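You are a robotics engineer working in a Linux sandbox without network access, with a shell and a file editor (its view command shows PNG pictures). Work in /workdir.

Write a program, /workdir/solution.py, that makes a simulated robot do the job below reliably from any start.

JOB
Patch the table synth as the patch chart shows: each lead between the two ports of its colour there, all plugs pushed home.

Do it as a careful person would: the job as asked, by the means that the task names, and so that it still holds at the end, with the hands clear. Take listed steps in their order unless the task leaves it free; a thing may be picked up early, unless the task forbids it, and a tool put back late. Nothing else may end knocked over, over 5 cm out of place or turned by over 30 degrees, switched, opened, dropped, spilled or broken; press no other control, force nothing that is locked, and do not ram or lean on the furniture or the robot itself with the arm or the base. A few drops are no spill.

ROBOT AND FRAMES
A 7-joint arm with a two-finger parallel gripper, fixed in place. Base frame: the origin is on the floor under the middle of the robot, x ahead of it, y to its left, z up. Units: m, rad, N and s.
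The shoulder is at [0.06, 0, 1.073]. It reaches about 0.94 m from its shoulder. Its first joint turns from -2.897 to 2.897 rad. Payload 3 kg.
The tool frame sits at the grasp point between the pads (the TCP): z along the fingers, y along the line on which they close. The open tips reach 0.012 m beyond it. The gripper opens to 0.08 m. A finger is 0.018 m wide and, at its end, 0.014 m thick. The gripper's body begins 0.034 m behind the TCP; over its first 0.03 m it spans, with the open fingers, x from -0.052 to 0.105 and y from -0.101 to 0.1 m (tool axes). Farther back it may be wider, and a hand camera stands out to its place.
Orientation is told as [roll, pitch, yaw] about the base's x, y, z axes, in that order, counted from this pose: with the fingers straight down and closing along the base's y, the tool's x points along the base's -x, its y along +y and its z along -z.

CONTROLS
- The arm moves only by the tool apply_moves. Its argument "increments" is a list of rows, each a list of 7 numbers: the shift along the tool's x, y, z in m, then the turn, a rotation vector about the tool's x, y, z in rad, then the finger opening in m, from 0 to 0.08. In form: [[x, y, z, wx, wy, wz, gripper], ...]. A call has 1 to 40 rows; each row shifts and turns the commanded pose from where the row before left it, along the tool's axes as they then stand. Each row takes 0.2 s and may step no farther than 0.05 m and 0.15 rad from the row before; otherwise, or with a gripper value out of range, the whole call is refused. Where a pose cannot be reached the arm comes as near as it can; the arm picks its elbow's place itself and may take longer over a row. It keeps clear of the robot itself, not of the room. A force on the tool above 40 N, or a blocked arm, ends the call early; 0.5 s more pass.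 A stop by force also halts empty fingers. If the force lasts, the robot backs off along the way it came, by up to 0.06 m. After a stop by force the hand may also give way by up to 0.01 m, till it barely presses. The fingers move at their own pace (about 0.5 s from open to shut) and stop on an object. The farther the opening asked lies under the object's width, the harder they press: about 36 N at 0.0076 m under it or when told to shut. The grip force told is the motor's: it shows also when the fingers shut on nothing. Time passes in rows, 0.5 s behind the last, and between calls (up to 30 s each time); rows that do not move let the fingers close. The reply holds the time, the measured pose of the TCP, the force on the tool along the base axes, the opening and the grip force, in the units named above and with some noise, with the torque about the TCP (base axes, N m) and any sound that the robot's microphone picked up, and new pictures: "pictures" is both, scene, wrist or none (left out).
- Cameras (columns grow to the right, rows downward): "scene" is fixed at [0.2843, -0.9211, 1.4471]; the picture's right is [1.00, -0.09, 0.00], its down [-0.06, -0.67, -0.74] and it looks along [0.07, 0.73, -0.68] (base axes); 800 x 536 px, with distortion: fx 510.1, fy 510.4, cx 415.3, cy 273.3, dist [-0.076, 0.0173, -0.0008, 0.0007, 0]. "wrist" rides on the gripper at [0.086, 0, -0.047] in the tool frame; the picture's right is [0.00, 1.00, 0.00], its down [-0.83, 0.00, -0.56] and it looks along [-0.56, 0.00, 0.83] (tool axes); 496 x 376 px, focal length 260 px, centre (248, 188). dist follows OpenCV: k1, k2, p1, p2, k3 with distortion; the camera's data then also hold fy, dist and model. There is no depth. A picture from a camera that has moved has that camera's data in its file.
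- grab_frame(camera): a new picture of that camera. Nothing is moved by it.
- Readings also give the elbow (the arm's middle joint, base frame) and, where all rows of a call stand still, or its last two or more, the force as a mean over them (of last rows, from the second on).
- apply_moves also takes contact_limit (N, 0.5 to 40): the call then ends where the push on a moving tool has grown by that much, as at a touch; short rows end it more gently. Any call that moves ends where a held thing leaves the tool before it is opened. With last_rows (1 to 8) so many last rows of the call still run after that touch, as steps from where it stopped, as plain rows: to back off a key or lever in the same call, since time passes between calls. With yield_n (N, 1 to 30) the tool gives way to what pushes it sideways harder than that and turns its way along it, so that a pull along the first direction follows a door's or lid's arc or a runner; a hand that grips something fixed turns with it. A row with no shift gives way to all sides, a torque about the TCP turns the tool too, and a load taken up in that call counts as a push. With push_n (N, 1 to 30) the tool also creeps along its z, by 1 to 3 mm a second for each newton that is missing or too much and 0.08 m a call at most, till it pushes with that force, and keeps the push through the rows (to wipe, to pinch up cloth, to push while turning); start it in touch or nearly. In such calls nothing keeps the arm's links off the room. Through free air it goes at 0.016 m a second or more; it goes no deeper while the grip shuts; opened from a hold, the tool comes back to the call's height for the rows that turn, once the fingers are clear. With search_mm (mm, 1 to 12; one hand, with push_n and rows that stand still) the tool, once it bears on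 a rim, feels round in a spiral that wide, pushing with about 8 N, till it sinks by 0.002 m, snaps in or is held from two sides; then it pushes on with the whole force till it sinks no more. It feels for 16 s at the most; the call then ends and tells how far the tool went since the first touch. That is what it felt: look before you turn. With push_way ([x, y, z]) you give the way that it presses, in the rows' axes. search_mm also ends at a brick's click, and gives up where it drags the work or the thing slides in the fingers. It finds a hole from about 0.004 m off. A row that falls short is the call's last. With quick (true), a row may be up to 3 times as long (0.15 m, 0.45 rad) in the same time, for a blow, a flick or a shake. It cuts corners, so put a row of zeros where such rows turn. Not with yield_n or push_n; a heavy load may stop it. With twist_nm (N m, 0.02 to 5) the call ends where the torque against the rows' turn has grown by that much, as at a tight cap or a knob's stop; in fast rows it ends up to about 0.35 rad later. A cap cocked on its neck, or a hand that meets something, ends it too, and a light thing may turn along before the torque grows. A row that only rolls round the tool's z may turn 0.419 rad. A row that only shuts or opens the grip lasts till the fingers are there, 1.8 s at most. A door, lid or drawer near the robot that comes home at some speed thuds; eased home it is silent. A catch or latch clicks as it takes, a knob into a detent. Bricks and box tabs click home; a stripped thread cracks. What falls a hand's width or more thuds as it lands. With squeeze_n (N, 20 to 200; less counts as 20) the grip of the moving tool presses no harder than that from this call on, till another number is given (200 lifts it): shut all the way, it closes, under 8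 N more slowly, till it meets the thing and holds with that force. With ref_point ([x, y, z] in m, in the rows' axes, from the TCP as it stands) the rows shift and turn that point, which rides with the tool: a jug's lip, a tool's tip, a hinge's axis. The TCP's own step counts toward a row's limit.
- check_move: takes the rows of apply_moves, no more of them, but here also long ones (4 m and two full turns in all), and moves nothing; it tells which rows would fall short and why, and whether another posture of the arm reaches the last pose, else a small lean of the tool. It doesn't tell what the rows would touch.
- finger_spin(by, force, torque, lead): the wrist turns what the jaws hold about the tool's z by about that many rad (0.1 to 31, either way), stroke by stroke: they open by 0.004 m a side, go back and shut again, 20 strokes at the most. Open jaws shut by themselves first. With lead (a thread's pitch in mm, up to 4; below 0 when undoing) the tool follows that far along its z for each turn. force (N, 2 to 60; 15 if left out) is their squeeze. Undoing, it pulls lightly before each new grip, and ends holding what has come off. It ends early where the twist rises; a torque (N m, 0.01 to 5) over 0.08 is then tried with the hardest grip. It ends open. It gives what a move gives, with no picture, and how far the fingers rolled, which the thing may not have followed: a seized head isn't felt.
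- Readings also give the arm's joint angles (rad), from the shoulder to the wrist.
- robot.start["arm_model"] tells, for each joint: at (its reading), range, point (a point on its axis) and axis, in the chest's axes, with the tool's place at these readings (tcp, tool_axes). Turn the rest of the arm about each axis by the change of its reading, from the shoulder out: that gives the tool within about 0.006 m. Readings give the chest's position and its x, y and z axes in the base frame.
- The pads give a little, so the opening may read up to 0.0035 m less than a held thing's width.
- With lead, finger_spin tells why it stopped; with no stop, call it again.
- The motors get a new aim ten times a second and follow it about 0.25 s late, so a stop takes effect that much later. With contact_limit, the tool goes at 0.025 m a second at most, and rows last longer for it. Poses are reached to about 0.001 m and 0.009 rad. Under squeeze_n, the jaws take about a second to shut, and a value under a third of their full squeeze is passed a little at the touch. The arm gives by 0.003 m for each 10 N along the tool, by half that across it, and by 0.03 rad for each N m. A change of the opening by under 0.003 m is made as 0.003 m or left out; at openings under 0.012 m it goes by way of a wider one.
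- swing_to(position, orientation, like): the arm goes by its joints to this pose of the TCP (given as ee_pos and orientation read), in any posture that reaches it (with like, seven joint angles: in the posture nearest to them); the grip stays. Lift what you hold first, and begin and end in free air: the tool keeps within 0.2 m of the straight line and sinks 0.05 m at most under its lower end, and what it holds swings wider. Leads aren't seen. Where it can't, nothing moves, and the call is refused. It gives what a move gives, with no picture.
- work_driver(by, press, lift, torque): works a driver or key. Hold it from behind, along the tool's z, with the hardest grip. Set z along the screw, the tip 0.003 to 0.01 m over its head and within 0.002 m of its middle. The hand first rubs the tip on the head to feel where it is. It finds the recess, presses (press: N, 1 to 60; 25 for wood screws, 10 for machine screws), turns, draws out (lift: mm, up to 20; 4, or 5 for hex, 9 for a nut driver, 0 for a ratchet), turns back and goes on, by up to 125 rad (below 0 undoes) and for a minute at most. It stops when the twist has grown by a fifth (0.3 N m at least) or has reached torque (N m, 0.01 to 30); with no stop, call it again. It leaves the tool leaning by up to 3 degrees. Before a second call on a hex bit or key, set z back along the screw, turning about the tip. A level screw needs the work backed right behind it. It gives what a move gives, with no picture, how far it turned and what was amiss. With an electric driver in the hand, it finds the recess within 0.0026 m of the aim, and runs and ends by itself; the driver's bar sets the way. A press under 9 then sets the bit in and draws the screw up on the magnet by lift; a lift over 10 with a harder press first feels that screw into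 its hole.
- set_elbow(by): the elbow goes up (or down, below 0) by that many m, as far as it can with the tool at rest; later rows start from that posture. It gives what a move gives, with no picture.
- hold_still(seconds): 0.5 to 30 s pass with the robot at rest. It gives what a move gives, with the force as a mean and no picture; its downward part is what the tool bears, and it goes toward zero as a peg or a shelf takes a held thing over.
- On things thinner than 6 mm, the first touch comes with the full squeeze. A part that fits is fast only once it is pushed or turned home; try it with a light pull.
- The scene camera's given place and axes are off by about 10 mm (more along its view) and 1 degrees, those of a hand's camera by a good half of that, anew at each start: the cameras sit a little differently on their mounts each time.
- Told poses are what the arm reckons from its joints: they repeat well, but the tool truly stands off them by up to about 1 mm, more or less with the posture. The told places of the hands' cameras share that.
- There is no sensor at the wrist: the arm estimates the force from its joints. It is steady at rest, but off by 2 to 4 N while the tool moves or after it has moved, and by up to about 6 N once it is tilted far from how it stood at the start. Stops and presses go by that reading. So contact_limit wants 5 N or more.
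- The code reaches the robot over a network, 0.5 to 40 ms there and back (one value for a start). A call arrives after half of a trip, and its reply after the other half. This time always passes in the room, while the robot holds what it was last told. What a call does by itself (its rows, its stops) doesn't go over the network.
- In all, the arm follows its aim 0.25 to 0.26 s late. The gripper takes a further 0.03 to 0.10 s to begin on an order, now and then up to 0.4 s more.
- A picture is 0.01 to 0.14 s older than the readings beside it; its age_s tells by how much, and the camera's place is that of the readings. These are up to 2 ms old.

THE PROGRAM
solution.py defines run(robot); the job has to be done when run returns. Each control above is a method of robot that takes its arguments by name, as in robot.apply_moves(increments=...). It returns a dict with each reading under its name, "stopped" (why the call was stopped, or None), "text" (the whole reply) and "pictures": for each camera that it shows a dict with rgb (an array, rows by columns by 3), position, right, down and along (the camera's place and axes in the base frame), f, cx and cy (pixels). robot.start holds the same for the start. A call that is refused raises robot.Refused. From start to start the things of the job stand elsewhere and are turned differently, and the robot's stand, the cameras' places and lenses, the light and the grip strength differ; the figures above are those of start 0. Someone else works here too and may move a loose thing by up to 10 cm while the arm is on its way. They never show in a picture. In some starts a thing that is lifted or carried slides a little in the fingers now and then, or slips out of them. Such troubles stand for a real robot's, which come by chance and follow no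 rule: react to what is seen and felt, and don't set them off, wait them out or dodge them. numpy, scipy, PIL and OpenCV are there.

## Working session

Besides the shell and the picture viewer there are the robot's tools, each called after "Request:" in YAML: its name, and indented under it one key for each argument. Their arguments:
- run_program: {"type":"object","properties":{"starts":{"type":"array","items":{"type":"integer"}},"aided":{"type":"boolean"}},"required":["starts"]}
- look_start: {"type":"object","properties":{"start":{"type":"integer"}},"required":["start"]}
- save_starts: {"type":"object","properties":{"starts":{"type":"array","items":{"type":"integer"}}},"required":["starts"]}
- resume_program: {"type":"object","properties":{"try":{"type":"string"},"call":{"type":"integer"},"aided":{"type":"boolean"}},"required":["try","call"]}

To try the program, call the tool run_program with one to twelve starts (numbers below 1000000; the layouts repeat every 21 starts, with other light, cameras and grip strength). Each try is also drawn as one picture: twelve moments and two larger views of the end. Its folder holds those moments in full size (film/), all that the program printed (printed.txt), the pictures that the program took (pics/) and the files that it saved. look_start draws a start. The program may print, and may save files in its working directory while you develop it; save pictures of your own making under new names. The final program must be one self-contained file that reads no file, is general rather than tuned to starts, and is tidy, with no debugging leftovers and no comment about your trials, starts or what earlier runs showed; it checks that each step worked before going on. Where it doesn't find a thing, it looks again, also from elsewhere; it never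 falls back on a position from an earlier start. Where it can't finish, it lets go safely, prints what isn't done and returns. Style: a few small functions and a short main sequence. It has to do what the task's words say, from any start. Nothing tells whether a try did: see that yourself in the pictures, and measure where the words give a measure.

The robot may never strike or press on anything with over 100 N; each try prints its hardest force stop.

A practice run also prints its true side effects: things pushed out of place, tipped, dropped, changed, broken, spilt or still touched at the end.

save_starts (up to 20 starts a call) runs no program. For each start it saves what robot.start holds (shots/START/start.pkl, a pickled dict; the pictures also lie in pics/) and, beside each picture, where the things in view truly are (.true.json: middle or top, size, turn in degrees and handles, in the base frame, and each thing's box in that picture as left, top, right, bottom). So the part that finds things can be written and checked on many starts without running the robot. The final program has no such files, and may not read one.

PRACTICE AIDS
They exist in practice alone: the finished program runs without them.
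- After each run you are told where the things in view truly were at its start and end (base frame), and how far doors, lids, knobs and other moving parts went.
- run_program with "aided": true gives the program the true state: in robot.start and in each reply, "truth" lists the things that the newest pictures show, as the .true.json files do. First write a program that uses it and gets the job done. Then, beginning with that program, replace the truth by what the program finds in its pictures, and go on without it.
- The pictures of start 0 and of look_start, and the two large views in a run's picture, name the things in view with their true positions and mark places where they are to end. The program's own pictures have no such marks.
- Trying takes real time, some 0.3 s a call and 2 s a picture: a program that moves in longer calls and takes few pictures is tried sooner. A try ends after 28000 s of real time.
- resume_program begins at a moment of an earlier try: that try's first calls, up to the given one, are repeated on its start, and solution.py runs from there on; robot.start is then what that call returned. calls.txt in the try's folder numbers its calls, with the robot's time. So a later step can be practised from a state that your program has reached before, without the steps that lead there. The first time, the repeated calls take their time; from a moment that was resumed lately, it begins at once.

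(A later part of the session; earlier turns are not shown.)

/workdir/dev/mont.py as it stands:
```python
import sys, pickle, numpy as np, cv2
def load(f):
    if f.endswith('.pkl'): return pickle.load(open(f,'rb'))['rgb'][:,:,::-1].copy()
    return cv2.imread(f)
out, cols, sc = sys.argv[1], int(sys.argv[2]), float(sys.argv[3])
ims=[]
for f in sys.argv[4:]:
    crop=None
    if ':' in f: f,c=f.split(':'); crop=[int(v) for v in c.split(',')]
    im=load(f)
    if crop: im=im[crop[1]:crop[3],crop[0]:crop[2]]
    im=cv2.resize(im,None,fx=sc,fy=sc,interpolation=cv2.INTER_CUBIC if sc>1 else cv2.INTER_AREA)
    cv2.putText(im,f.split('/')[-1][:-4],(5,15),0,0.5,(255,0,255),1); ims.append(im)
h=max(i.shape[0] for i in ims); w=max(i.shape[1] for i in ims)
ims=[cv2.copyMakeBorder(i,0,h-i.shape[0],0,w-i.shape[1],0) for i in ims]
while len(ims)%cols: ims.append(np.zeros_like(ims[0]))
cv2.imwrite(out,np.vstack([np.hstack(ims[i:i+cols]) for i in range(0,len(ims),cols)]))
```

View /workdir/runs/016_start0/film.png

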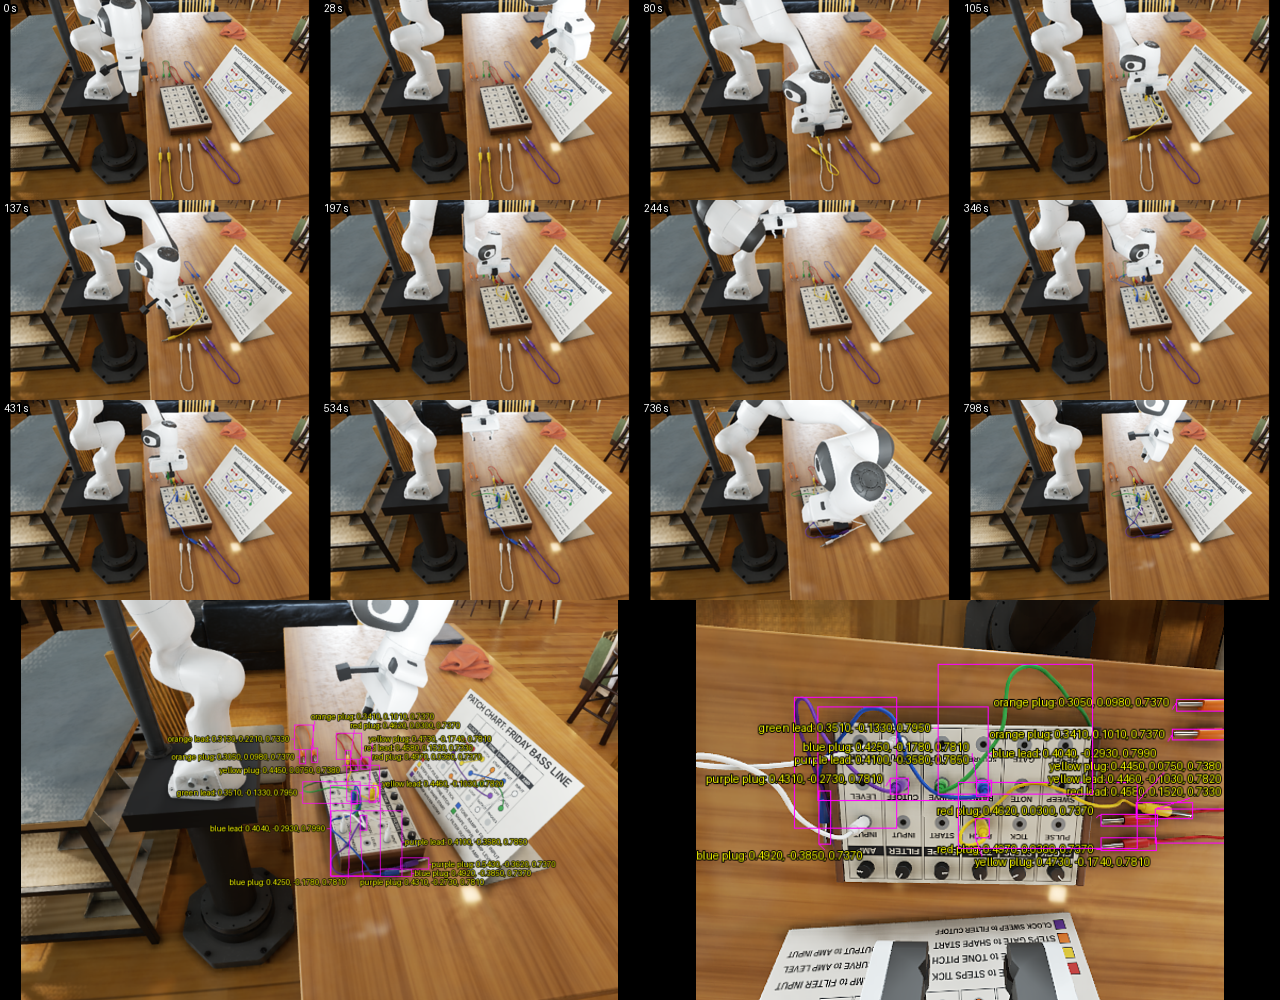

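```bash
cd /workdir; ls -la --time-style=full-iso runs/016_start*/film.png | cut -c30-; for s in 0 1 2 3; do echo == $s; grep -E "^> (patch_plug|stand_up|push_home|enter)|truth in hand|find_pin|push_n|^! (push|enter|meas)|contact_limit': 6" runs/016_start$s/log.txt | cut -c1-150 | awk '/^> patch_plug/{h=$0;next} /^> stand_up/{print h; print; next} /^> (push_home|enter)/{next} {print}' | sed "s/{'push_n': 29, 'yield_n': 1}/push/; s/stopped in row.*//"; done | head -150
```

```text
076 1970-01-01 00:00:00.000000000 +0000 runs/016_start0/film.png
374 1970-01-01 00:00:00.000000000 +0000 runs/016_start1/film.png
015 1970-01-01 00:00:00.000000000 +0000 runs/016_start2/film.png
196 1970-01-01 00:00:00.000000000 +0000 runs/016_start3/film.png
== 0
> patch_plug [yellow] call 27 t 53.9
> stand_up [[-0.003   0.      0.0083], [0.9394 0.     0.3429], 0.0500] call 41 t 76.6
   truth in hand yellow plug [-0.0031  0.0002  0.024 ] 2
   truth in hand yellow plug [-0.0033  0.0001  0.0238] 3
< find_pin [0.5792499, 0.0004, 0.0338, 0.0633] cpu 0.0
   56 push [0.473, -0.1711, 0.811] [-0.005, 0.0, -1.51] F [-2.6, 2.8, 17.5] 0.013  None
   57 push [0.4732, -0.1704, 0.8035] [-0.014, -0.009, -1.515] F [-2.8, 2.5, 30.0] 0.013 snap None
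> patch_plug [yellow] call 82 t 141.9
> stand_up [[0.     0.     0.0065], [0.9894 0.     0.1454], 0.0420] call 97 t 166.8
   truth in hand yellow plug [ 0.0052 -0.0004  0.0043] 122
   truth in hand yellow plug [ 0.0049 -0.0002  0.0044] 121
< find_pin [0.0552725, -0.0054, 0.0613, 0.0823] cpu 0.0
! measure_tip: the plug does not stand in the fingers
   112 {'contact_limit': 6} [0.4401, 0.0688, 0.7576] [0.002, -0.003, -1.504] F [-0.1, 1.1, 1.8] 0.0128  
> patch_plug [blue] call 182 t 256.4
> stand_up [[-0.003   0.      0.0083], [0.9394 0.     0.3429], 0.0500] call 197 t 273.4
   truth in hand blue plug [-0.0063 -0.0004  0.0247] 4
   truth in hand blue plug [-0.0063 -0.0004  0.0242] 4
< find_pin [0.553084, 0.0004, 0.0323, 0.0623] cpu 0.0
   215 {'contact_limit': 6} [0.4254, -0.1814, 0.8251] [0.002, -0.002, 1.635] F [0.0, 1.7, 0.0] 0.013  
   216 push [0.4257, -0.1834, 0.8162] [0.009, -0.019, 1.635] F [0.7, -2.4, 8.2] 0.013  None
   217 push [0.4252, -0.184, 0.8038] [-0.004, -0.018, 1.646] F [1.1, -1.1, 14.1] 0.013 snap None
> patch_plug [blue] call 220 t 306.6
> stand_up [[ 0.     -0.      0.0092], [ 0.9997 -0.     -0.0255], 0.0420] call 235 t 334.3
   truth in hand blue plug [-0.006  -0.0003  0.013 ] 7
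   truth in hand blue plug [-0.0066 -0.0002  0.013 ] 7
< find_pin [0.71918124, 0.0006, 0.0213, 0.0523] cpu 0.0
   250 {'contact_limit': 6} [0.4793, -0.2727, 0.8169] [0.002, -0.002, 1.639] F [0.3, 1.1, 0.7] 0.0132  
   251 push [0.4795, -0.2729, 0.8168] [0.005, -0.005, 1.642] F [-1.6, 0.5, 29.7] 0.0132  None
   252 push [0.4793, -0.2729, 0.8167] [0.003, -0.007, 1.641] F [0.4, -0.1, 29.0] 0.0132  None
   253 push [0.4792, -0.2729, 0.8167] [0.003, -0.007, 1.641] F [0.0, -0.2, 29.0] 0.0132  None
   254 push [0.4792, -0.2729, 0.8167] [0.003, -0.007, 1.641] F [0.2, -0.1, 29.0] 0.0132  None
   255 push [0.4793, -0.273, 0.8166] [0.007, -0.009, 1.642] F [-1.6, 2.3, 29.8] 0.0132  None
   256 push [0.4792, -0.273, 0.8166] [0.003, -0.009, 1.641] F [0.4, 1.7, 29.5] 0.0132  None
   257 push [0.4791, -0.273, 0.8166] [0.003, -0.009, 1.643] F [0.2, 1.7, 29.4] 0.0132  None
   258 push [0.4791, -0.273, 0.8166] [0.002, -0.009, 1.643] F [1.0, 1.4, 26.4] 0.0132  None
! push_home: a plug does not snap home
   261 {'contact_limit': 6} [0.4737, -0.4686, 0.78] [-0.005, -0.005, 1.637] F [-0.6, 2.2, 0.5] 0.0132  
> patch_plug [green] call 275 t 400.7
> stand_up [[-0.003   0.      0.0083], [0.9394 0.     0.3429], 0.0500] call 291 t 419.8
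< find_pin [0.63519293, -0.0001, 0.0293, 0.0608] cpu 0.0
   303 {'contact_limit': 6} [0.428, -0.2287, 0.8267] [0.0, 0.0, 1.628] F [-0.6, 1.8, 0.8] 0.013  
   304 push [0.4286, -0.2311, 0.8211] [0.002, -0.011, 1.625] F [1.7, -2.3, 14.9] 0.013  None
   305 push [0.4283, -0.2323, 0.8049] [0.007, -0.014, 1.614] F [1.2, 0.7, 10.2] 0.013  None
   306 push [0.4284, -0.2327, 0.8026] [0.005, -0.011, 1.615] F [0.9, 2.6, 29.3] 0.013 snap None
> patch_plug [purple] call 393 t 551.0
> stand_up [[-0.003   0.      0.0083], [ 0.9394 -0.      0.3429], 0.0500] call 408 t 574.0
   truth in hand purple plug [-0.005   0.0002  0.024 ] 5
   truth in hand purple plug [-0.0049  0.0002  0.0235] 4
< find_pin [0.55084497, 0.0004, 0.0323, 0.0618] cpu 0.0
   423 {'contact_limit': 6} [0.4313, -0.2709, 0.8254] [-0.004, -0.002, -1.499] F [0.2, 1.3, 2.0] 0.013  
   424 push [0.4313, -0.2707, 0.8249] [0.002, -0.012, -1.499] F [-1.0, 2.3, 28.2] 0.013  None
   425 push [0.4306, -0.2682, 0.813] [0.005, -0.004, -1.499] F [-0.9, 1.6, 19.1] 0.013  None
   426 push [0.4302, -0.2678, 0.8024] [0.016, -0.005, -1.499] F [-2.4, 1.3, 24.2] 0.013 snap None
> patch_plug [white] call 447 t 634.2
> stand_up [[-0.003   0.      0.0083], [ 0.9394 -0.      0.3429], 0.0500] call 463 t 653.3
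< find_pin [0.75474495, 0.0001, 0.0338, 0.0643] cpu 0.0
   480 push [0.4809, -0.3138, 0.8165] [-0.007, -0.01, -1.499] F [4.3, 1.8, 7.0] 0.013  None
   481 push [0.4816, -0.3129, 0.8032] [-0.002, -0.031, -1.504] F [1.3, 2.5, 10.5] 0.013 snap None
> patch_plug [white] call 513 t 730.5
> stand_up [[ 0.     -0.      0.0089], [ 0.9966 -0.      0.0825], 0.0500] call 528 t 755.2
< find_pin [0.55787414, -0.0001, 0.0343, 0.0638] cpu 0.0
   544 {'contact_limit': 6} [0.3832, -0.2745, 0.8267] [0.007, 0.005, -1.499] F [-0.1, 1.4, 0.1] 0.013  
   545 push [0.3835, -0.2739, 0.8254] [-0.004, -0.012, -1.494] F [-0.6, 2.1, 28.2] 0.013  None
   546 push [0.3829, -0.2736, 0.8249] [0.002, -0.007, -1.494] F [0.0, 1.1, 27.9] 0.013  None
   547 push [0.3821, -0.2719, 0.8185] [-0.002, 0.004, -1.49] F [0.4, 4.6, 13.8] 0.013  None
   548 push [0.3831, -0.271, 0.8111] [-0.014, 0.007, -1.496] F [2.8, 0.6, 17.2] 0.013  None
   549 push [0.383, -0.271, 0.8039] [-0.009, 0.012, -1.49] F [-1.0, 0.2, 23.8] 0.013 snap None
== 1
> patch_plug [yellow] call 21 t 42.9
> stand_up [[-0.003   0.      0.0083], [0.9394 0.     0.3429], 0.0500] call 38 t 67.3
   truth in hand yellow plug [-0.0054 -0.      0.0241] 4
   truth in hand yellow plug [-0.005  -0.0004  0.0239] 4
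< find_pin [0.75580835, 0.0001, 0.0313, 0.0623] cpu 0.0
   53 push [0.5304, 0.102, 0.8076] [0.007, -0.005, -1.738] F [-0.6, 5.1, 8.2] 0.013  None
   54 push [0.5303, 0.1024, 0.8036] [0.008, -0.009, -1.74] F [-2.7, 1.5, 27.9] 0.013 snap None
> patch_plug [yellow] call 57 t 97.0
> stand_up [[-0.0017  0.      0.0101], [0.9402 0.     0.3407], 0.0500] call 71 t 119.8
   truth in hand yellow plug [-0.0061  0.0002  0.0285] 5
   truth in hand yellow plug [-0.0061  0.0003  0.0287] 5
< find_pin [0.8130455, 0.0004, 0.0348, 0.0673] cpu 0.0
   84 {'contact_limit': 6} [0.4908, 0.1556, 0.8309] [-0.005, 0.002, -1.737] F [-1.0, 1.3, -0.4] 0.0127  
   85 push [0.4919, 0.1565, 0.8292] [0.002, -0.002, -1.737] F [-1.3, 1.6, 28.9] 0.0127  None
   86 push [0.4914, 0.1589, 0.8166] [0.0, 0.001, -1.737] F [1.7, 3.8, 9.0] 0.0127  None
   87 push [0.4917, 0.1593, 0.8078] [-0.002, 0.011, -1.73] F [-2.9, 2.8, 28.7] 0.0127 snap None
> patch_plug [orange] call 90 t 155.3
> stand_up [[-0.003   0.      0.0083], [0.9394 0.     0.3429], 0.0500] call 104 t 177.9
   truth in hand orange plug [-0.0057 -0.0002  0.0261] 5
   truth in hand orange plug [-0.0049 -0.0002  0.026 ] 5
< find_pin [0.70122784, -0.0001, 0.0318, 0.0643] cpu 0.0
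   120 {'contact_limit': 6} [0.4435, 0.1585, 0.8287] [0.005, 0.0, 1.402] F [-2.8, 0.8, -2.1] 0.0127  
   121 push [0.4441, 0.1577, 0.8282] [0.009, -0.019, 1.396] F [-3.5, -1.4, 26.8] 0.0127  None
   122 push [0.444, 0.1576, 0.8281] [0.009, -0.021, 1.396] F [-2.2, 0.4, 29.6] 0.0127  None
   123 push [0.4439, 0.1576, 0.828] [0.009, -0.021, 1.396] F [-2.3, 0.1, 29.8] 0.0127  None
   124 push [0.4439, 0.1575, 0.828] [0.009, -0.021, 1.396] F [-2.1, 0.3, 29.5] 0.0127  None
   125 push [0.4439, 0.1575, 0.828] [0.009, -0.021, 1.396] F [-2.3, 0.3, 29.7] 0.0127  None
   126 push [0.4439, 0.1574, 0.8279] [0.009, -0.021, 1.396] F [-2.3, 0.5, 29.4] 0.0127  None
   127 push [0.4439, 0.1574, 0.8278] [0.009, -0.021, 1.396] F [-2.3, 0.5, 29.3] 0.0127  None
   128 push [0.4439, 0.1574, 0.8278] [0.009, -0.021, 1.396] F [-2.2, 0.3, 29.5] 0.0127  None
! push_home: a plug does not snap home
   131 {'contact_limit': 6} [0.5535, 0.3434, 0.7927] [-0.004, 0.0, 1.403] F [0.5, 1.1, -0.2] 0.0127  
> patch_plug [blue] call 179 t 275.9
> stand_up [[-0.003   0.      0.0083], [ 0.9394 -0.      0.3429], 0.0500] call 196 t 294.3
   truth in hand blue plug [-0.0044 -0.0005  0.0254] 5
   truth in hand blue plug [-0.0048 -0.0005  0.0255] 5
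< find_pin [0.6207099, 0.0001, 0.0328, 0.0648] cpu 0.0
   210 push [0.4818, 0.1016, 0.8253] [-0.003, -0.017, 1.403] F [-3.9, 0.8, 27.4] 0.013  None
   211 push [0.4811, 0.0993, 0.8113] [-0.002, -0.012, 1.403] F [-1.3, 0.4, 12.2] 0.013  None
   212 push [0.4814, 0.0989, 0.8052] [0.002, -0.021, 1.417] F [-1.4, 0.0, 27.5] 0.013 snap None
> patch_plug [blue] call 215 t 324.0
> stand_up [[ 0.     -0.      0.0089], [ 1. -0. -0.], 0.0560] call 232 t 348.3
< find_pin [0.53173155, -0.0004, 0.0408, 0.0718] cpu 0.0
   250 push [0.5127, 0.0014, 0.8167] [0.0, -0.004, 1.407] F [1.8, 1.3, 11.1] 0.0125  None
   251 push [0.5127, 0.0014, 0.8134] [0.0, -0.004, 1.407] F [-2.0, 0.7, 2.0] 0.0125 snap 
> patch_plug [red] call 313 t 451.4
> stand_up [[-0.003   0.      0.0083], [0.9394 0.     0.3429], 0.0500] call 327 t 467.4
   truth in hand red plug [-0.0052  0.0005  0.0223] 5
   truth in hand red plug [-0.0054 -0.0004  0.0224] 5
< find_pin [0.7346911, 0.0001, 0.0313, 0.0608] cpu 0.0
   342 {'contact_limit': 6} [0.546, 0.1881, 0.8242] [0.002, -0.002, 1.403] F [-1.1, 0.9, -0.6] 0.013  
   343 push [0.5449, 0.1857, 0.8148] [0.0, -0.005, 1.405] F [3.9, -0.5, 6.1] 0.013  None
   344 push [0.5455, 0.1849, 0.8041] [0.005, -0.01, 1.405] F [1.0, 1.7, 16.2] 0.013  None
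   345 push [0.5452, 0.185, 0.8022] [0.009, -0.016, 1.405] F [0.8, 0.0, 27.6] 0.013 snap None
> patch_plug [purple] call 366 t 527.0
> stand_up [[-0.003   0.      0.0083], [ 0.9394 -0.      0.3429], 0.0500] call 381 t 549.5
   truth in hand purple plug [-0.0056  0.0002  0.023 ] 3
   truth in hand purple plug [-0.0052 -0.0001  0.0231] 3
< find_pin [0.6172566, 0.0004, 0.0283, 0.0608] cpu 0.0
   396 {'contact_limit': 6} [0.4659, 0.0136, 0.8231] [-0.004, 0.002, -1.74] F [1.0, 0.7, 1.3] 0.013  
   397 push [0.466, 0.0148, 0.8162] [0.002, 0.0, -1.738] F [2.9, 4.4, 10.6] 0.013  None
   398 push [0.4661, 0.0157, 0.8067] [0.005, -0.005, -1.749] F [-1.0, 1.8, 15.7] 0.013  None
   399 push [0.4663, 0.016, 0.8028] [0.011, -0.011, -1.751] F [-4.3, 3.6, 29.2] 0.013 snap None
> patch_plug [white] call 420 t 609.1
> stand_up [[-0.003  -0.      0.0083], [ 0.9394 -0.      0.3429], 0.0500] call 434 t 625.8
< find_pin [0.608413, 0.0004, 0.0323, 0.0598] cpu 0.0
   453 push [0.5054, -0.0405, 0.8122] [0.0, -0.007, -1.728] F [-0.4, 4.1, 24.4] 0.013  None
   454 push [0.5048, -0.04, 0.8021] [0.01, 0.004, -1.724] F [-1.8, 2.9, 21.8] 0.013 snap None
> patch_plug [white] call 457 t 657.7
> stand_up [[ 0.     -0.      0.0092], [0.9997 0.     0.0255], 0.0500] call 471 t 678.2
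< find_pin [0.5784555, 0.0006, 0.0393, 0.0693] cpu 0.0
   484 {'contact_limit': 6} [0.418, 0.0225, 0.8336] [0.003, -0.009, -1.735] F [-1.1, 1.3, 1.5] 0.0127  
   485 push [0.4196, 0.0226, 0.8324] [0.002, -0.026, -1.743] F [0.5, 1.8, 27.5] 0.0127  None
   486 push [0.4198, 0.023, 0.8319] [0.0, -0.029, -1.744] F [-1.1, 1.5, 27.5] 0.0127  None
   487 push [0.4197, 0.0233, 0.8314] [0.0, -0.029, -1.744] F [-0.4, 1.8, 27.1] 0.0127  None
   488 push [0.4191, 0.0253, 0.8256] [-0.004, -0.023, -1.742] F [1.7, 6.4, 14.0] 0.0127  None
   489 push [0.4199, 0.0263, 0.8151] [-0.01, -0.021, -1.74] F [-1.9, 4.0, 16.6] 0.0127  None
   490 push [0.4199, 0.0262, 0.8091] [-0.016, -0.011, -1.741] F [-0.8, 3.1, 22.7] 0.0127 snap None
== 2
> patch_plug [yellow] call 21 t 42.1
```

```bash
cd /workdir; grep -h short runs/016_start*/log.txt | cut -c1-170 | sed 's/[0-9.]\+/N/g' | sort | uniq -c | sort -rn | head -8; grep -m3 short runs/016_start0/log.txt; for s in 0 1 2 3; do echo == $s; grep -B4 "^! pick: something" runs/016_start$s/log.txt | grep -E "pic |< best|contact" | cut -c1-130 | head -12; done
```

```text
     40   short row N (row N: the arm would meet the robot's body; short by N m and N rad; another posture of the arm reaches the last pose)
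     22   short row N, N (row N: the arm would meet the robot's body; short by N m and N rad; another posture of the arm reaches the last pose)
      1 ! stand_up: the arm falls short of a pose
      1 ! patch_plug: the arm falls short of a pose
  short row 3 (row 3: the arm would meet the robot's body; short by 0.142 m and 0.0 rad; another posture of the arm reaches the last pose)
  short row 3 (row 3: the arm would meet the robot's body; short by 0.174 m and 0.0 rad; another posture of the arm reaches the last pose)
  short row 3 (row 3: the arm would meet the robot's body; short by 0.137 m and 0.0 rad; another posture of the arm reaches the last pose)
== 0
  pic 081_pick
< best_grasp [[0.4585 0.0446 0.7435 0.     0.35   1.7061], 0.0230, [-0.003   0.      0.0083], [0.9394 0.     0.3429], 0.0500] cpu 
   342 {'contact_limit': 7} [0.4592, 0.0439, 0.7553] [0.002, 0.349, 1.71] F [1.1, 0.6, 0.4] 0.0231  stopped in row 11: the force o
  pic 085_pick
< best_grasp [[0.4585 0.0448 0.7435 0.     0.35   1.7124], 0.0230, [-0.003   0.      0.0083], [0.9394 0.     0.3429], 0.0500] cpu 
   359 {'contact_limit': 7} [0.4594, 0.0432, 0.755] [0.002, 0.351, 1.707] F [1.1, 0.2, 3.1] 0.0225  stopped in row 10: the force o
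  pic 089_pick
< best_grasp [[0.4594 0.0449 0.7435 0.     0.35   1.711 ], 0.0230, [-0.003   0.      0.0083], [0.9394 0.     0.3429], 0.0500] cpu 
   374 {'contact_limit': 7} [0.4597, 0.044, 0.7552] [0.002, 0.351, 1.718] F [0.9, -0.6, 0.1] 0.0231  stopped in row 10: the force 
  pic 093_pick
< best_grasp [[0.4596 0.045  0.7435 0.     0.35   1.7086], 0.0230, [-0.003   0.      0.0083], [ 0.9394 -0.      0.3429], 0.0500] c
   391 {'contact_limit': 7} [0.4597, 0.0449, 0.7557] [-0.004, 0.348, 1.707] F [0.3, -0.1, 2.7] 0.0229  stopped in row 9: the force
== 1
  pic 032_pick
< best_grasp [[0.4127 0.3214 0.7445 0.     0.35   1.2914], 0.0230, [-0.003   0.      0.0083], [0.9394 0.     0.3429], 0.0500] cpu 
   145 {'contact_limit': 7} [0.4132, 0.3219, 0.7582] [-0.007, 0.353, 1.283] F [-0.4, -0.2, 0.9] 0.0225  stopped in row 10: the for
  pic 036_pick
< best_grasp [[0.4131 0.3212 0.7445 0.     0.35   1.2893], 0.0230, [-0.003   0.      0.0083], [0.9394 0.     0.3429], 0.0500] cpu 
   162 {'contact_limit': 7} [0.4141, 0.3212, 0.7585] [0.0, 0.348, 1.29] F [0.8, 0.8, 0.1] 0.0225  stopped in row 9: the force on t
  pic 040_pick
< best_grasp [[0.4131 0.3209 0.7445 0.     0.35   1.2915], 0.0230, [-0.003   0.      0.0083], [ 0.9394 -0.      0.3429], 0.0500] c
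   177 {'contact_limit': 7} [0.4137, 0.3212, 0.7583] [-0.003, 0.346, 1.291] F [-1.1, 2.2, 0.7] 0.023  stopped in row 10: the force
  pic 056_pick
< best_grasp [[0.4317 0.3397 0.7445 0.     0.35   1.4751], 0.0230, [-0.003   0.      0.0083], [0.9394 0.     0.3429], 0.0500] cpu 
   268 {'contact_limit': 7} [0.4321, 0.3402, 0.7526] [-0.002, 0.352, 1.473] F [1.8, 1.5, 1.6] 0.023  stopped in row 11: the force 
== 2
  pic 056_pick
< best_grasp [[0.5237 0.3126 0.7447 0.     0.35   2.0706], 0.0230, [-0.003  -0.      0.0083], [ 0.9394 -0.      0.3429], 0.0500] c
   261 {'contact_limit': 7} [0.5239, 0.3129, 0.7507] [0.005, 0.356, 2.077] F [0.1, 0.3, 2.8] 0.023  stopped in row 11: the force o
  pic 066_pick
< best_grasp [[0.5314 0.375  0.7447 0.     0.35   1.0961], 0.0230, [-0.003   0.      0.0083], [ 0.9394 -0.      0.3429], 0.0500] c
   316 {'contact_limit': 7} [0.5312, 0.3753, 0.7583] [-0.001, 0.34, 1.101] F [0.9, 0.7, 0.3] 0.023  stopped in row 9: the force on
  pic 086_pick
< best_grasp [[0.4994 0.3575 0.7447 0.     0.35   1.6198], 0.0230, [-0.003   0.      0.0083], [ 0.9394 -0.      0.3429], 0.0500] c
   426 {'contact_limit': 7} [0.4994, 0.3595, 0.7591] [-0.002, 0.345, 1.622] F [-0.1, 1.2, 5.8] 0.023  stopped in row 10: the force
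  pic 090_pick
< best_grasp [[0.4992 0.3575 0.7447 0.     0.35   1.6345], 0.0230, [-0.003  -0.      0.0083], [ 0.9394 -0.      0.3429], 0.0500] c
   441 {'contact_limit': 7} [0.4991, 0.3588, 0.7565] [-0.005, 0.346, 1.635] F [1.2, -0.7, 2.4] 0.0225  stopped in row 11: the forc
== 3
  pic 086_pick
< best_grasp [[ 0.4322 -0.4427  0.7454  0.      0.35   -1.2531], 0.0230, [-0.003   0.      0.0083], [0.9394 0.     0.3429], 0.0500
   395 {'contact_limit': 7} [0.4326, -0.4419, 0.7515] [-0.002, 0.349, -1.251] F [0.3, -0.4, 2.0] 0.0227  stopped in row 11: the fo
  pic 090_pick
< best_grasp [[ 0.4319 -0.4417  0.7454  0.      0.35   -1.2326], 0.0230, [-0.003   0.      0.0083], [ 0.9394 -0.      0.3429], 0.0
   409 {'contact_limit': 7} [0.4321, -0.442, 0.7513] [0.002, 0.351, -1.236] F [1.1, -1.2, 1.5] 0.023  stopped in row 11: the force
  pic 094_pick
< best_grasp [[ 0.4323 -0.4408  0.7454  0.      0.35   -1.177 ], 0.0230, [-0.003   0.      0.0083], [0.9394 0.     0.3429], 0.0500
   423 {'contact_limit': 7} [0.4327, -0.4409, 0.7509] [0.002, 0.346, -1.178] F [1.0, 0.8, 3.2] 0.023  stopped in row 11: the force
```

```bash
cd /workdir; python3 dev/mont.py v/a.png 4 0.85 runs/016_start0/{081,031,027}_pick.pkl runs/016_start1/{032,056}_pick.pkl runs/016_start2/{056,066,086}_pick.pkl runs/016_start3/086_pick.pkl runs/016_start{1,2,3}/*_end.pkl; grep -A6 "patch_plug \[orange" runs/016_start0/log.txt | head -12 | cut -c1-200
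```

```text
> patch_plug [orange] call 114 t 200.8
  pic 034_patch_plug
  pic 035_patch_plug
> loose_plugs [orange, [V, V]] call 118 t 209.7
< loose_plugs [[0.8411, [0.3058 0.1103 0.7347 4.8217 0.    ]], [0.8276, [0.3413 0.1134 0.7347 4.8049 0.    ]]] cpu 1.5
> pick [orange, [0.3058 0.1103 0.7347 4.8217 0.    ]] call 118 t 209.7
> best_grasp [[0.3058 0.1103 0.7347 4.8217 0.    ]] call 118 t 209.7
--
> patch_plug [orange] call 131 t 219.2
  pic 038_patch_plug
  pic 039_patch_plug
> loose_plugs [orange, [V, V]] call 135 t 223.1
```

View /workdir/v/a.png

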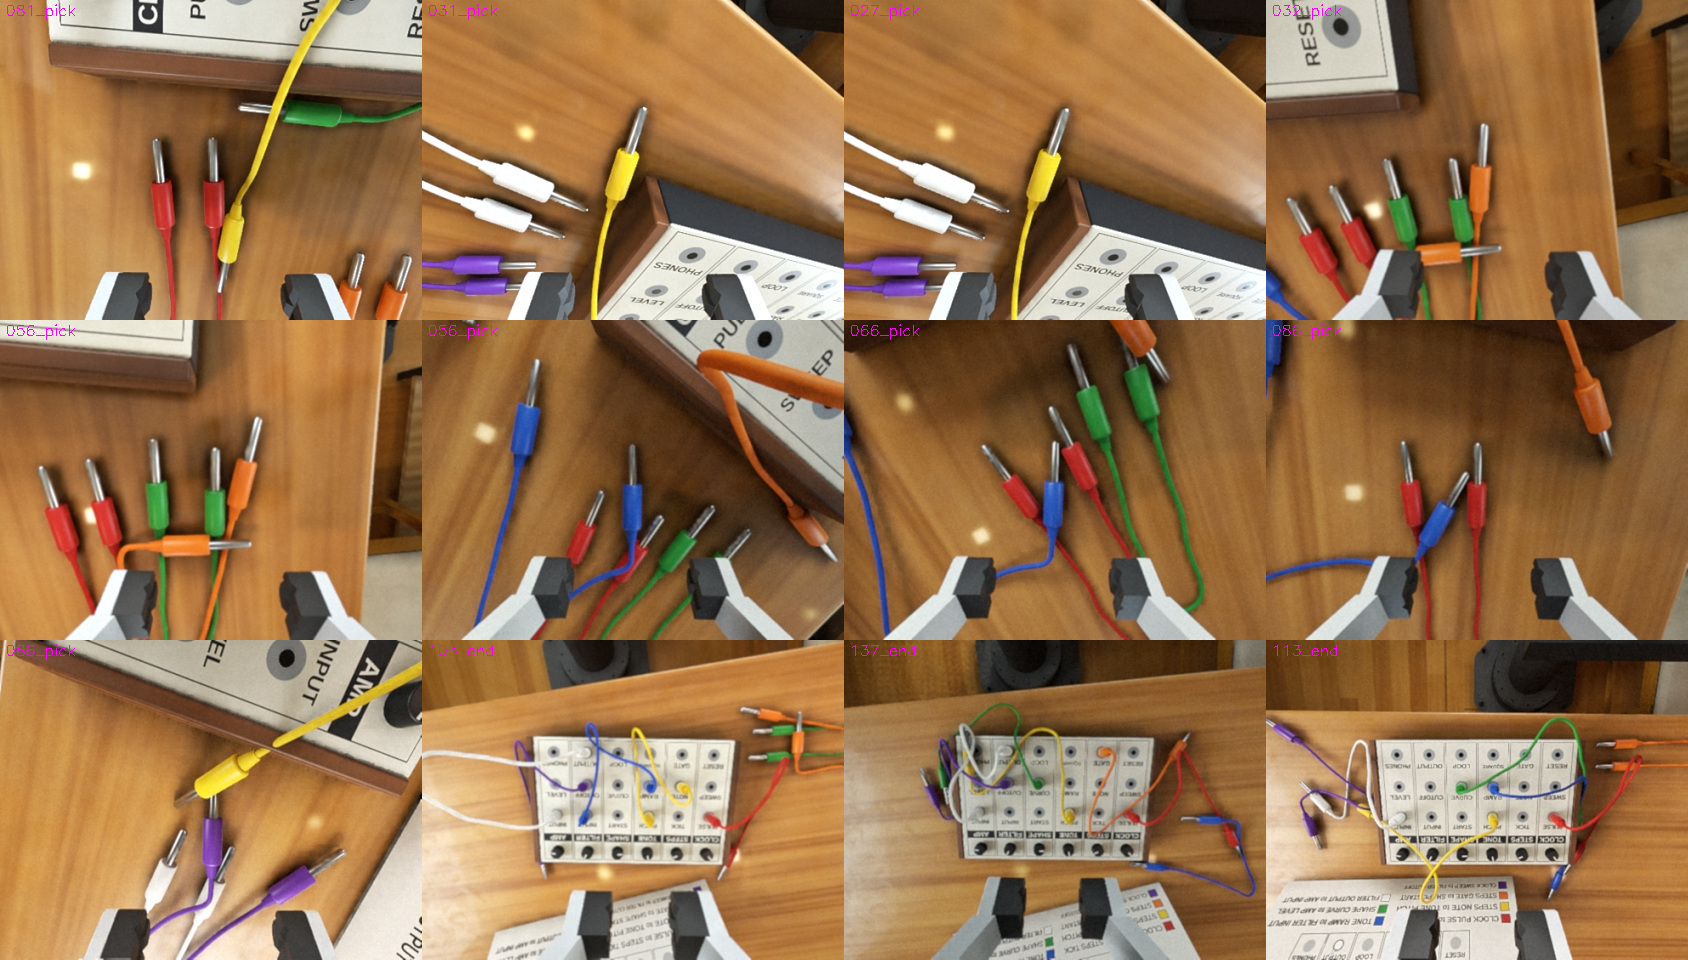

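```bash
cd /workdir; cat build.sh; wc -l src/*.py; cat src/a_geo.py src/b_see.py
```

```text
#!/bin/bash
# build.sh [clean|extra files]
cd /workdir
cat src/a_geo.py src/b_see.py src/c_plug.py src/d_arm.py src/e_job.py > sol.py
if [ "$1" = clean ]; then cp sol.py solution.py; else cat sol.py "$@" src/z_dbg.py > solution.py; fi
python3 -c "import ast;ast.parse(open('solution.py').read())"
  110 src/a_geo.py
  192 src/b_see.py
   88 src/c_plug.py
   81 src/d_arm.py
  299 src/e_job.py
   57 src/z_dbg.py
  827 total
"""Patches the table synth as its chart shows.

Each plug is picked off the table, turned upright in the fingers against the synth's end wall and pushed
into its port till it snaps. A pose is [x, y, z, roll, pitch, yaw]; the panel's x points away from the
robot, its y to the left.
"""
from itertools import product

import cv2
import numpy as np
from scipy.optimize import least_squares
from scipy.spatial.transform import Rotation

UP = np.array([0.0, 0.0, 1.0])
RANDOM = np.random.default_rng(0)

PORTS = list(product(range(6), range(3)))                     # column from the left, row from the back
GRID = np.array([[1 - row, 2.5 - column, 0] for column, row in PORTS])
PORT_PITCH, SYNTH_HEIGHT, END_WALL = 0.048, 0.045, 0.160
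CHART_PITCH, CHART_RISE, CHART_LEAN = 0.045, 0.1545, np.radians(60)
BARREL_RADIUS, PIN_RADIUS, PIN_LENGTH, MIDDLE_TO_TIP = 0.007, 0.00315, 0.030, 0.047
HUES = {"red": (-3, 22), "orange": (-54, 16), "yellow": (-86, 13),
        "green": (-140, 32), "blue": (127, 28), "purple": (60, 28)}      # middle and half width, degrees
OPEN, EASED, SHUT = 0.08, 0.023, 0.0                          # finger openings


class Trouble(Exception):
    """A step did not work out."""


# ---------------------------------------------------------------- geometry

class Frame:
    def __init__(self, origin, axes):
        self.origin, self.axes = np.asarray(origin, float), axes
        self.yaw = np.arctan2(axes[1, 0], axes[0, 0])

    def out(self, local):
        return self.origin + np.asarray(local) @ self.axes.T

    def into(self, world):
        return (np.asarray(world) - self.origin) @ self.axes


def turn(vector):
    return Rotation.from_rotvec(vector).as_matrix()


def level(origin, yaw=0.0):
    return Frame(origin, turn(yaw * UP))


def tool(pose):
    return Frame(pose[:3], Rotation.from_euler("xyz", pose[3:]).as_matrix() * [-1, 1, -1])


def placing(local, point, yaw, pitch=0.0, roll=0.0):
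    """The pose that brings a point of the tool frame to a point of the room, in the wrist's range of yaw."""
    middle = np.arctan2(point[1], point[0]) + 0.78
    angles = [roll, pitch, middle + wrap(yaw - middle)]
    return np.r_[point - tool(np.r_[0, 0, 0, angles]).out(local), angles]


def looking(point, distance, yaw, pitch):
    """The pose from which the hand camera shows a point clear of the fingers."""
    return placing(np.array([0.086, 0, -0.047]) + distance * np.array([-0.5, 0, 0.866]), point, yaw, pitch)


def raised(pose, by):
    return pose + np.r_[by * UP, 0, 0, 0]


def heading(azimuth, rise=0.0):
    return np.stack([np.cos(azimuth) * np.cos(rise), np.sin(azimuth) * np.cos(rise), np.sin(rise) + 0 * azimuth], -1)


def bearing(vector):
    return np.arctan2(vector[1], vector[0])


def wrap(angle):
    return (angle + np.pi) % (2 * np.pi) - np.pi


def length(vectors):
    return np.linalg.norm(vectors, axis=-1)


def ramp(x, low, high):
    return np.clip((x - low) / (high - low), 0, 1)


def both(*values):
    return np.r_[values, -np.array(values)]


def lattice(frame, half, step):
    u, v = (np.arange(-round(h / step), round(h / step) + 1) * step for h in half)
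    return frame.out(np.stack([*np.meshgrid(u, v, indexing="ij"), np.zeros((len(u), len(v)))], -1))


def climb(score, start, spread, rounds=12, tries=60):
    """Maximises score, which rates many rows of parameters at once, by shrinking random steps."""
    best = np.array(start, float)
    for k in range(rounds):
        near = best + RANDOM.normal(size=(tries, len(best))) * spread * 0.8 ** k * (np.arange(tries) > 0)[:, None]
        best = near[np.argsort(-score(near))[:5]].mean(0)
    return float(score(best[None])[0]), best


# ---------------------------------------------------------------- pictures

class View:
    """A hand camera's picture; mount is the camera's shift and turn from where it is said to sit."""

    def __init__(self, picture, mount):
        self.picture, self.rgb = picture, np.asarray(picture["rgb"])
        axes = np.array([picture["right"], picture["down"], picture["along"]], float).T
        self.camera = Frame(picture["position"] + axes @ mount[:3], axes @ turn(mount[3:]))

    def pixel(self, points):
        seen = self.camera.into(points)
        flat = seen[..., :2] / np.maximum(seen[..., 2:], 1e-3)
        return flat * self.picture["f"] + [self.picture["cx"] - 0.5, self.picture["cy"] - 0.5]

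    def sample(self, image, points, outside=0):
        pixels = self.pixel(points).astype(np.float32)
        return cv2.remap(image, pixels[..., 0], pixels[..., 1], cv2.INTER_LINEAR, borderValue=(outside,) * 3)


def smooth(image, sigma):
    return cv2.GaussianBlur(image, (0, 0), sigma)


def peaks(score, least, apart):
    top = (score >= cv2.dilate(score, np.ones((apart, apart), np.uint8))) & (score > least)
    return tuple(np.argwhere(top)[np.argsort(-score[top])].T)


def log_grey(rgb):
    return np.log(rgb.astype(np.float32).mean(-1) + 8)


def tint(rgb, white):
    """Hue in degrees, saturation and brightness, on log scales counted from white."""
    c = np.log(np.asarray(rgb, np.float32) + 10) - np.log(np.float32(white) + 10)
    u, v = c[..., 0] - c[..., 1], c[..., 2] - c[..., 1]
    return np.degrees(np.arctan2(v, u)), np.hypot(u, v), c.max(-1)


def hue_gap(hue, colour):
    return abs((hue - HUES[colour][0] + 180) % 360 - 180)


def likeness(rgb, white, colour):
    """How well each pixel fits a lead's colour, from 0 to 1."""
    hue, saturation, brightness = tint(smooth(rgb, 0.6), white)
    if colour == "white":
        return ramp(saturation, 0.42, 0.16) * ramp(brightness, -0.75, -0.35)
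    like = ramp(hue_gap(hue, colour) / HUES[colour][1], 1.4, 0.8) * ramp(brightness, -1.7, -1.2)
    if colour == "orange":                                    # wood has the same hue, but glows less
        wood = np.float32((hue_gap(hue, colour) < 18) & (saturation > 0.35) & (brightness > -0.8))
        glow = saturation + brightness
        usual = cv2.blur(glow * wood, (91, 91)) / (cv2.blur(wood, (91, 91)) + 0.01)
        return like * ramp(glow - np.clip(usual, 0.2, 0.6), 0.08, 0.36) * ramp(saturation, 0.4, 0.6)
    return like * (ramp(saturation, 0.6, 0.95) if colour == "yellow" else ramp(saturation, 0.3, 0.65))


# ---------------------------------------------------------------- the panel and the chart in pictures

def ring_score(top, step):
    """How much each place of a picture from above looks like the middle of a port's dark ring."""
    grey = smooth(log_grey(top), 0.5)
    paper = cv2.morphologyEx(grey, cv2.MORPH_CLOSE, np.ones((2 * int(0.0125 / step) + 1,) * 2, np.uint8))
    dark = ramp(paper - grey, 0, 0.3)
    n = int(0.014 / step) + 1
    i, j = np.mgrid[-n:n + 1, -n:n + 1] * step
    sectors = []
    for angle in np.arange(8) * np.pi / 4:
        wedge = np.maximum(np.cos(np.arctan2(j, i) - angle) - 0.8, 0)
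        inner, outer = wedge * (abs(np.hypot(i, j) - 0.0065) < 0.002), wedge * (abs(np.hypot(i, j) - 0.0118) < 0.0017)
        sectors.append(cv2.filter2D(dark, -1, np.float32(inner / inner.sum() - outer / outer.sum())))
    return np.sort(sectors, 0)[1:5].mean(0)


def has_header(view, panel):
    """Whether the black band with paper on both sides runs behind the ports."""
    before, band, behind = (view.sample(view.rgb, lattice(Frame(panel.out([x, 0, 0]), panel.axes), (0.004, 0.13), 0.002))
                            for x in (0.062, 0.086, 0.1))
    paper = np.percentile(before.min(-1), 70)
    return np.percentile(band.max(-1), 25) < 0.8 * paper and np.percentile(behind.min(-1), 80) > 0.75 * paper


def find_port_grid(view, height):
    """The frame, scaled to fit, in which the grid of ports shows at about this height; else None."""
    eye, axis = view.camera.origin, view.camera.axes[:, 2]
    points = lattice(level(eye + axis * (height - eye[2]) / axis[2]), (0.45, 0.45), 0.0015)
    top = view.sample(view.rgb, points)
    pale = cv2.blur(cv2.cvtColor(top, cv2.COLOR_RGB2HSV)[..., 1], (15, 15)) <= 100
    rings = points[peaks(ring_score(top, 0.0015) * pale, 0.15, 15)][:60]
    most, best = 14, None
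    for a, b, row in product(rings, rings, (-1, 0, 1)):
        scale = length(a - b) / (5 * PORT_PITCH)
        if abs(scale - 1) < 0.125:
            axes = turn((bearing(a - b) - np.pi / 2) * UP) * scale
            grid = Frame((a + b) / 2 + axes[:, 0] * row * PORT_PITCH, axes)
            miss = length(grid.out(GRID * PORT_PITCH)[:, None] - rings).min(1)
            votes = np.maximum(1 - (miss / 0.007) ** 2, 0).sum()
            if votes > most and has_header(view, grid):
                most, best = votes, grid
    return best


def ring_pixels(view, panel, reach):
    """The pixels of the middles of those rings that show within reach of their places, by port number."""
    rays, radii = heading(np.arange(32) * np.pi / 16), np.arange(0.0058, 0.0126, 0.0002)
    grey, found = log_grey(view.rgb), {}
    for number, place in enumerate(panel.out(GRID * PORT_PITCH)):
        points = lattice(level(place), (reach + 0.02,) * 2, 0.001)
        score = ring_score(view.sample(view.rgb, points), 0.001)[20:-20, 20:-20]
        middle = points[20:-20, 20:-20].reshape(-1, 3)[score.argmax()]
        profile = view.sample(grey, middle + rays[:, None] * radii[:, None], np.nan)
        rise = np.maximum(np.nan_to_num(profile[:, 4:] - profile[:, :-4]), 0) ** 2
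        rise *= (rise > 0.3 * rise.max(1, keepdims=True)) * (np.ptp(profile, axis=1, keepdims=True) < 0.7)
        clear = rise.max(1) > 0.001
        if score.max() < 0.15 or clear.sum() < 20:
            continue
        rim = rise[clear] @ radii[2:-2] / rise[clear].sum(1)
        terms, weights = np.c_[rays[clear, :2], np.ones(len(rim))], np.ones(len(rim))
        for _ in range(8):
            circle = np.linalg.lstsq(terms * weights[:, None], rim * weights, rcond=None)[0]
            weights = 1 / (1 + ((terms @ circle - rim) / 0.0005) ** 2)
        if weights.sum() > 16 and abs(circle[2] - 0.009) < 0.0015:
            found[number] = view.pixel(middle + [*circle[:2], 0])
    return found


def fit_panel(shots, panel, mount, slack):
    """The panel's frame and the camera's mount that explain the rings in the shots.

    slack tells how far the panel's x, y, z and yaw and the mount's six numbers may be off.
    """
    start = np.r_[panel.origin, panel.yaw, mount]

    def misses(change):
        x = start + change * slack
        ports = level(x[:3], x[3]).out(GRID * PORT_PITCH)
        rows = [View(picture, x[4:]).pixel(ports[list(rings)]) - list(rings.values()) for picture, rings in shots if rings]
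        return np.r_[np.vstack(rows).ravel(), change]

    change = np.zeros(10)
    for pixels in (5, 0.5):
        change = least_squares(misses, change, loss="soft_l1", f_scale=pixels).x
    x = start + change * slack
    return level(x[:3], x[3]), x[4:]


def paper_white(view, panel):
    rgb = view.sample(view.rgb, lattice(panel, (0.06, 0.14), 0.004)).reshape(-1, 3)
    rgb = rgb[rgb.min(1) > 0]
    return np.median(rgb[rgb.sum(1) >= np.median(rgb.sum(1))], 0)


def find_chart(view, panel):
    """How well the chart fits, and its frame: from the middle of its foot, x up its face, y to its left."""
    darkest = smooth(view.rgb.min(-1).astype(np.float32), 1)
    paper = cv2.blur(cv2.dilate(darkest, np.ones((25, 25), np.uint8)), (15, 15))
    ink = np.clip(1.1 - darkest / np.maximum(paper, 60), 0.2, 0.7)
    discs, across = GRID * CHART_PITCH + [CHART_RISE, 0, 0], np.linspace(-0.13, 0.13, 27)
    inked = [list(product(0.235 + both(0.004), across, [0])),
             (discs[:, None] + 0.004 * heading(np.arange(4) * np.pi / 2)).reshape(-1, 3)]
    blank = [list(product(0.235 + both(0.011), across, [0])),
             (discs[:, None] + 0.012 * heading(np.arange(2, 7) * np.pi / 4)).reshape(-1, 3),
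             list(product(np.linspace(0.1, 0.24, 15), both(0.14, 0.15, 0.17), [0]))]
    lean, table = turn([0, -CHART_LEAN, 0]), panel.origin[2] - SYNTH_HEIGHT
    marks = np.vstack(inked + blank) @ lean.T
    weights = np.concatenate([np.full(len(part), sign / len(part)) for sign, parts in ((1, inked), (-1, blank)) for part in parts])

    def score(x, image=ink):
        points = marks @ turn(-x[:, 2:] * UP) + np.c_[x[:, :2], np.full(len(x), table)][:, None]
        return view.sample(image, points, 0.7) @ weights + 0.2

    tries = np.array([[*panel.out([x, y, 0])[:2], panel.yaw + yaw] for x, y, yaw in
                      product(np.arange(0.12, 0.42, 0.008), np.arange(-0.24, 0.24, 0.012), np.arange(-0.6, 0.6, 0.05))])
    rough = np.concatenate([score(part, smooth(ink, 2)) for part in np.array_split(tries, 8)])
    fit, x = max((climb(score, x, [0.005, 0.008, 0.03]) for x in tries[np.argsort(-rough)[:20]]), key=lambda found: found[0])
    return fit, Frame([*x[:2], table], turn(x[2] * UP) @ lean)


def read_patch(view, chart):
    """The ports that the chart marks, by colour."""
    patch, circle = {}, heading(np.arange(16) * np.pi / 8)
    for port, disc in zip(PORTS, GRID * CHART_PITCH + [CHART_RISE, 0, 0]):
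        inside, around = (view.sample(view.rgb, chart.out(disc + radius * circle)[None])[0] for radius in (0.003, 0.0125))
        hue, saturation, _ = tint(np.median(inside, 0), np.percentile(around, 75, axis=0))
        if saturation > 0.35:
            patch.setdefault(min(HUES, key=lambda colour: hue_gap(hue, colour)), []).append(port)
        elif np.median(inside) > 0.93 * np.percentile(around, 75):
            patch.setdefault("white", []).append(port)
    return patch
```

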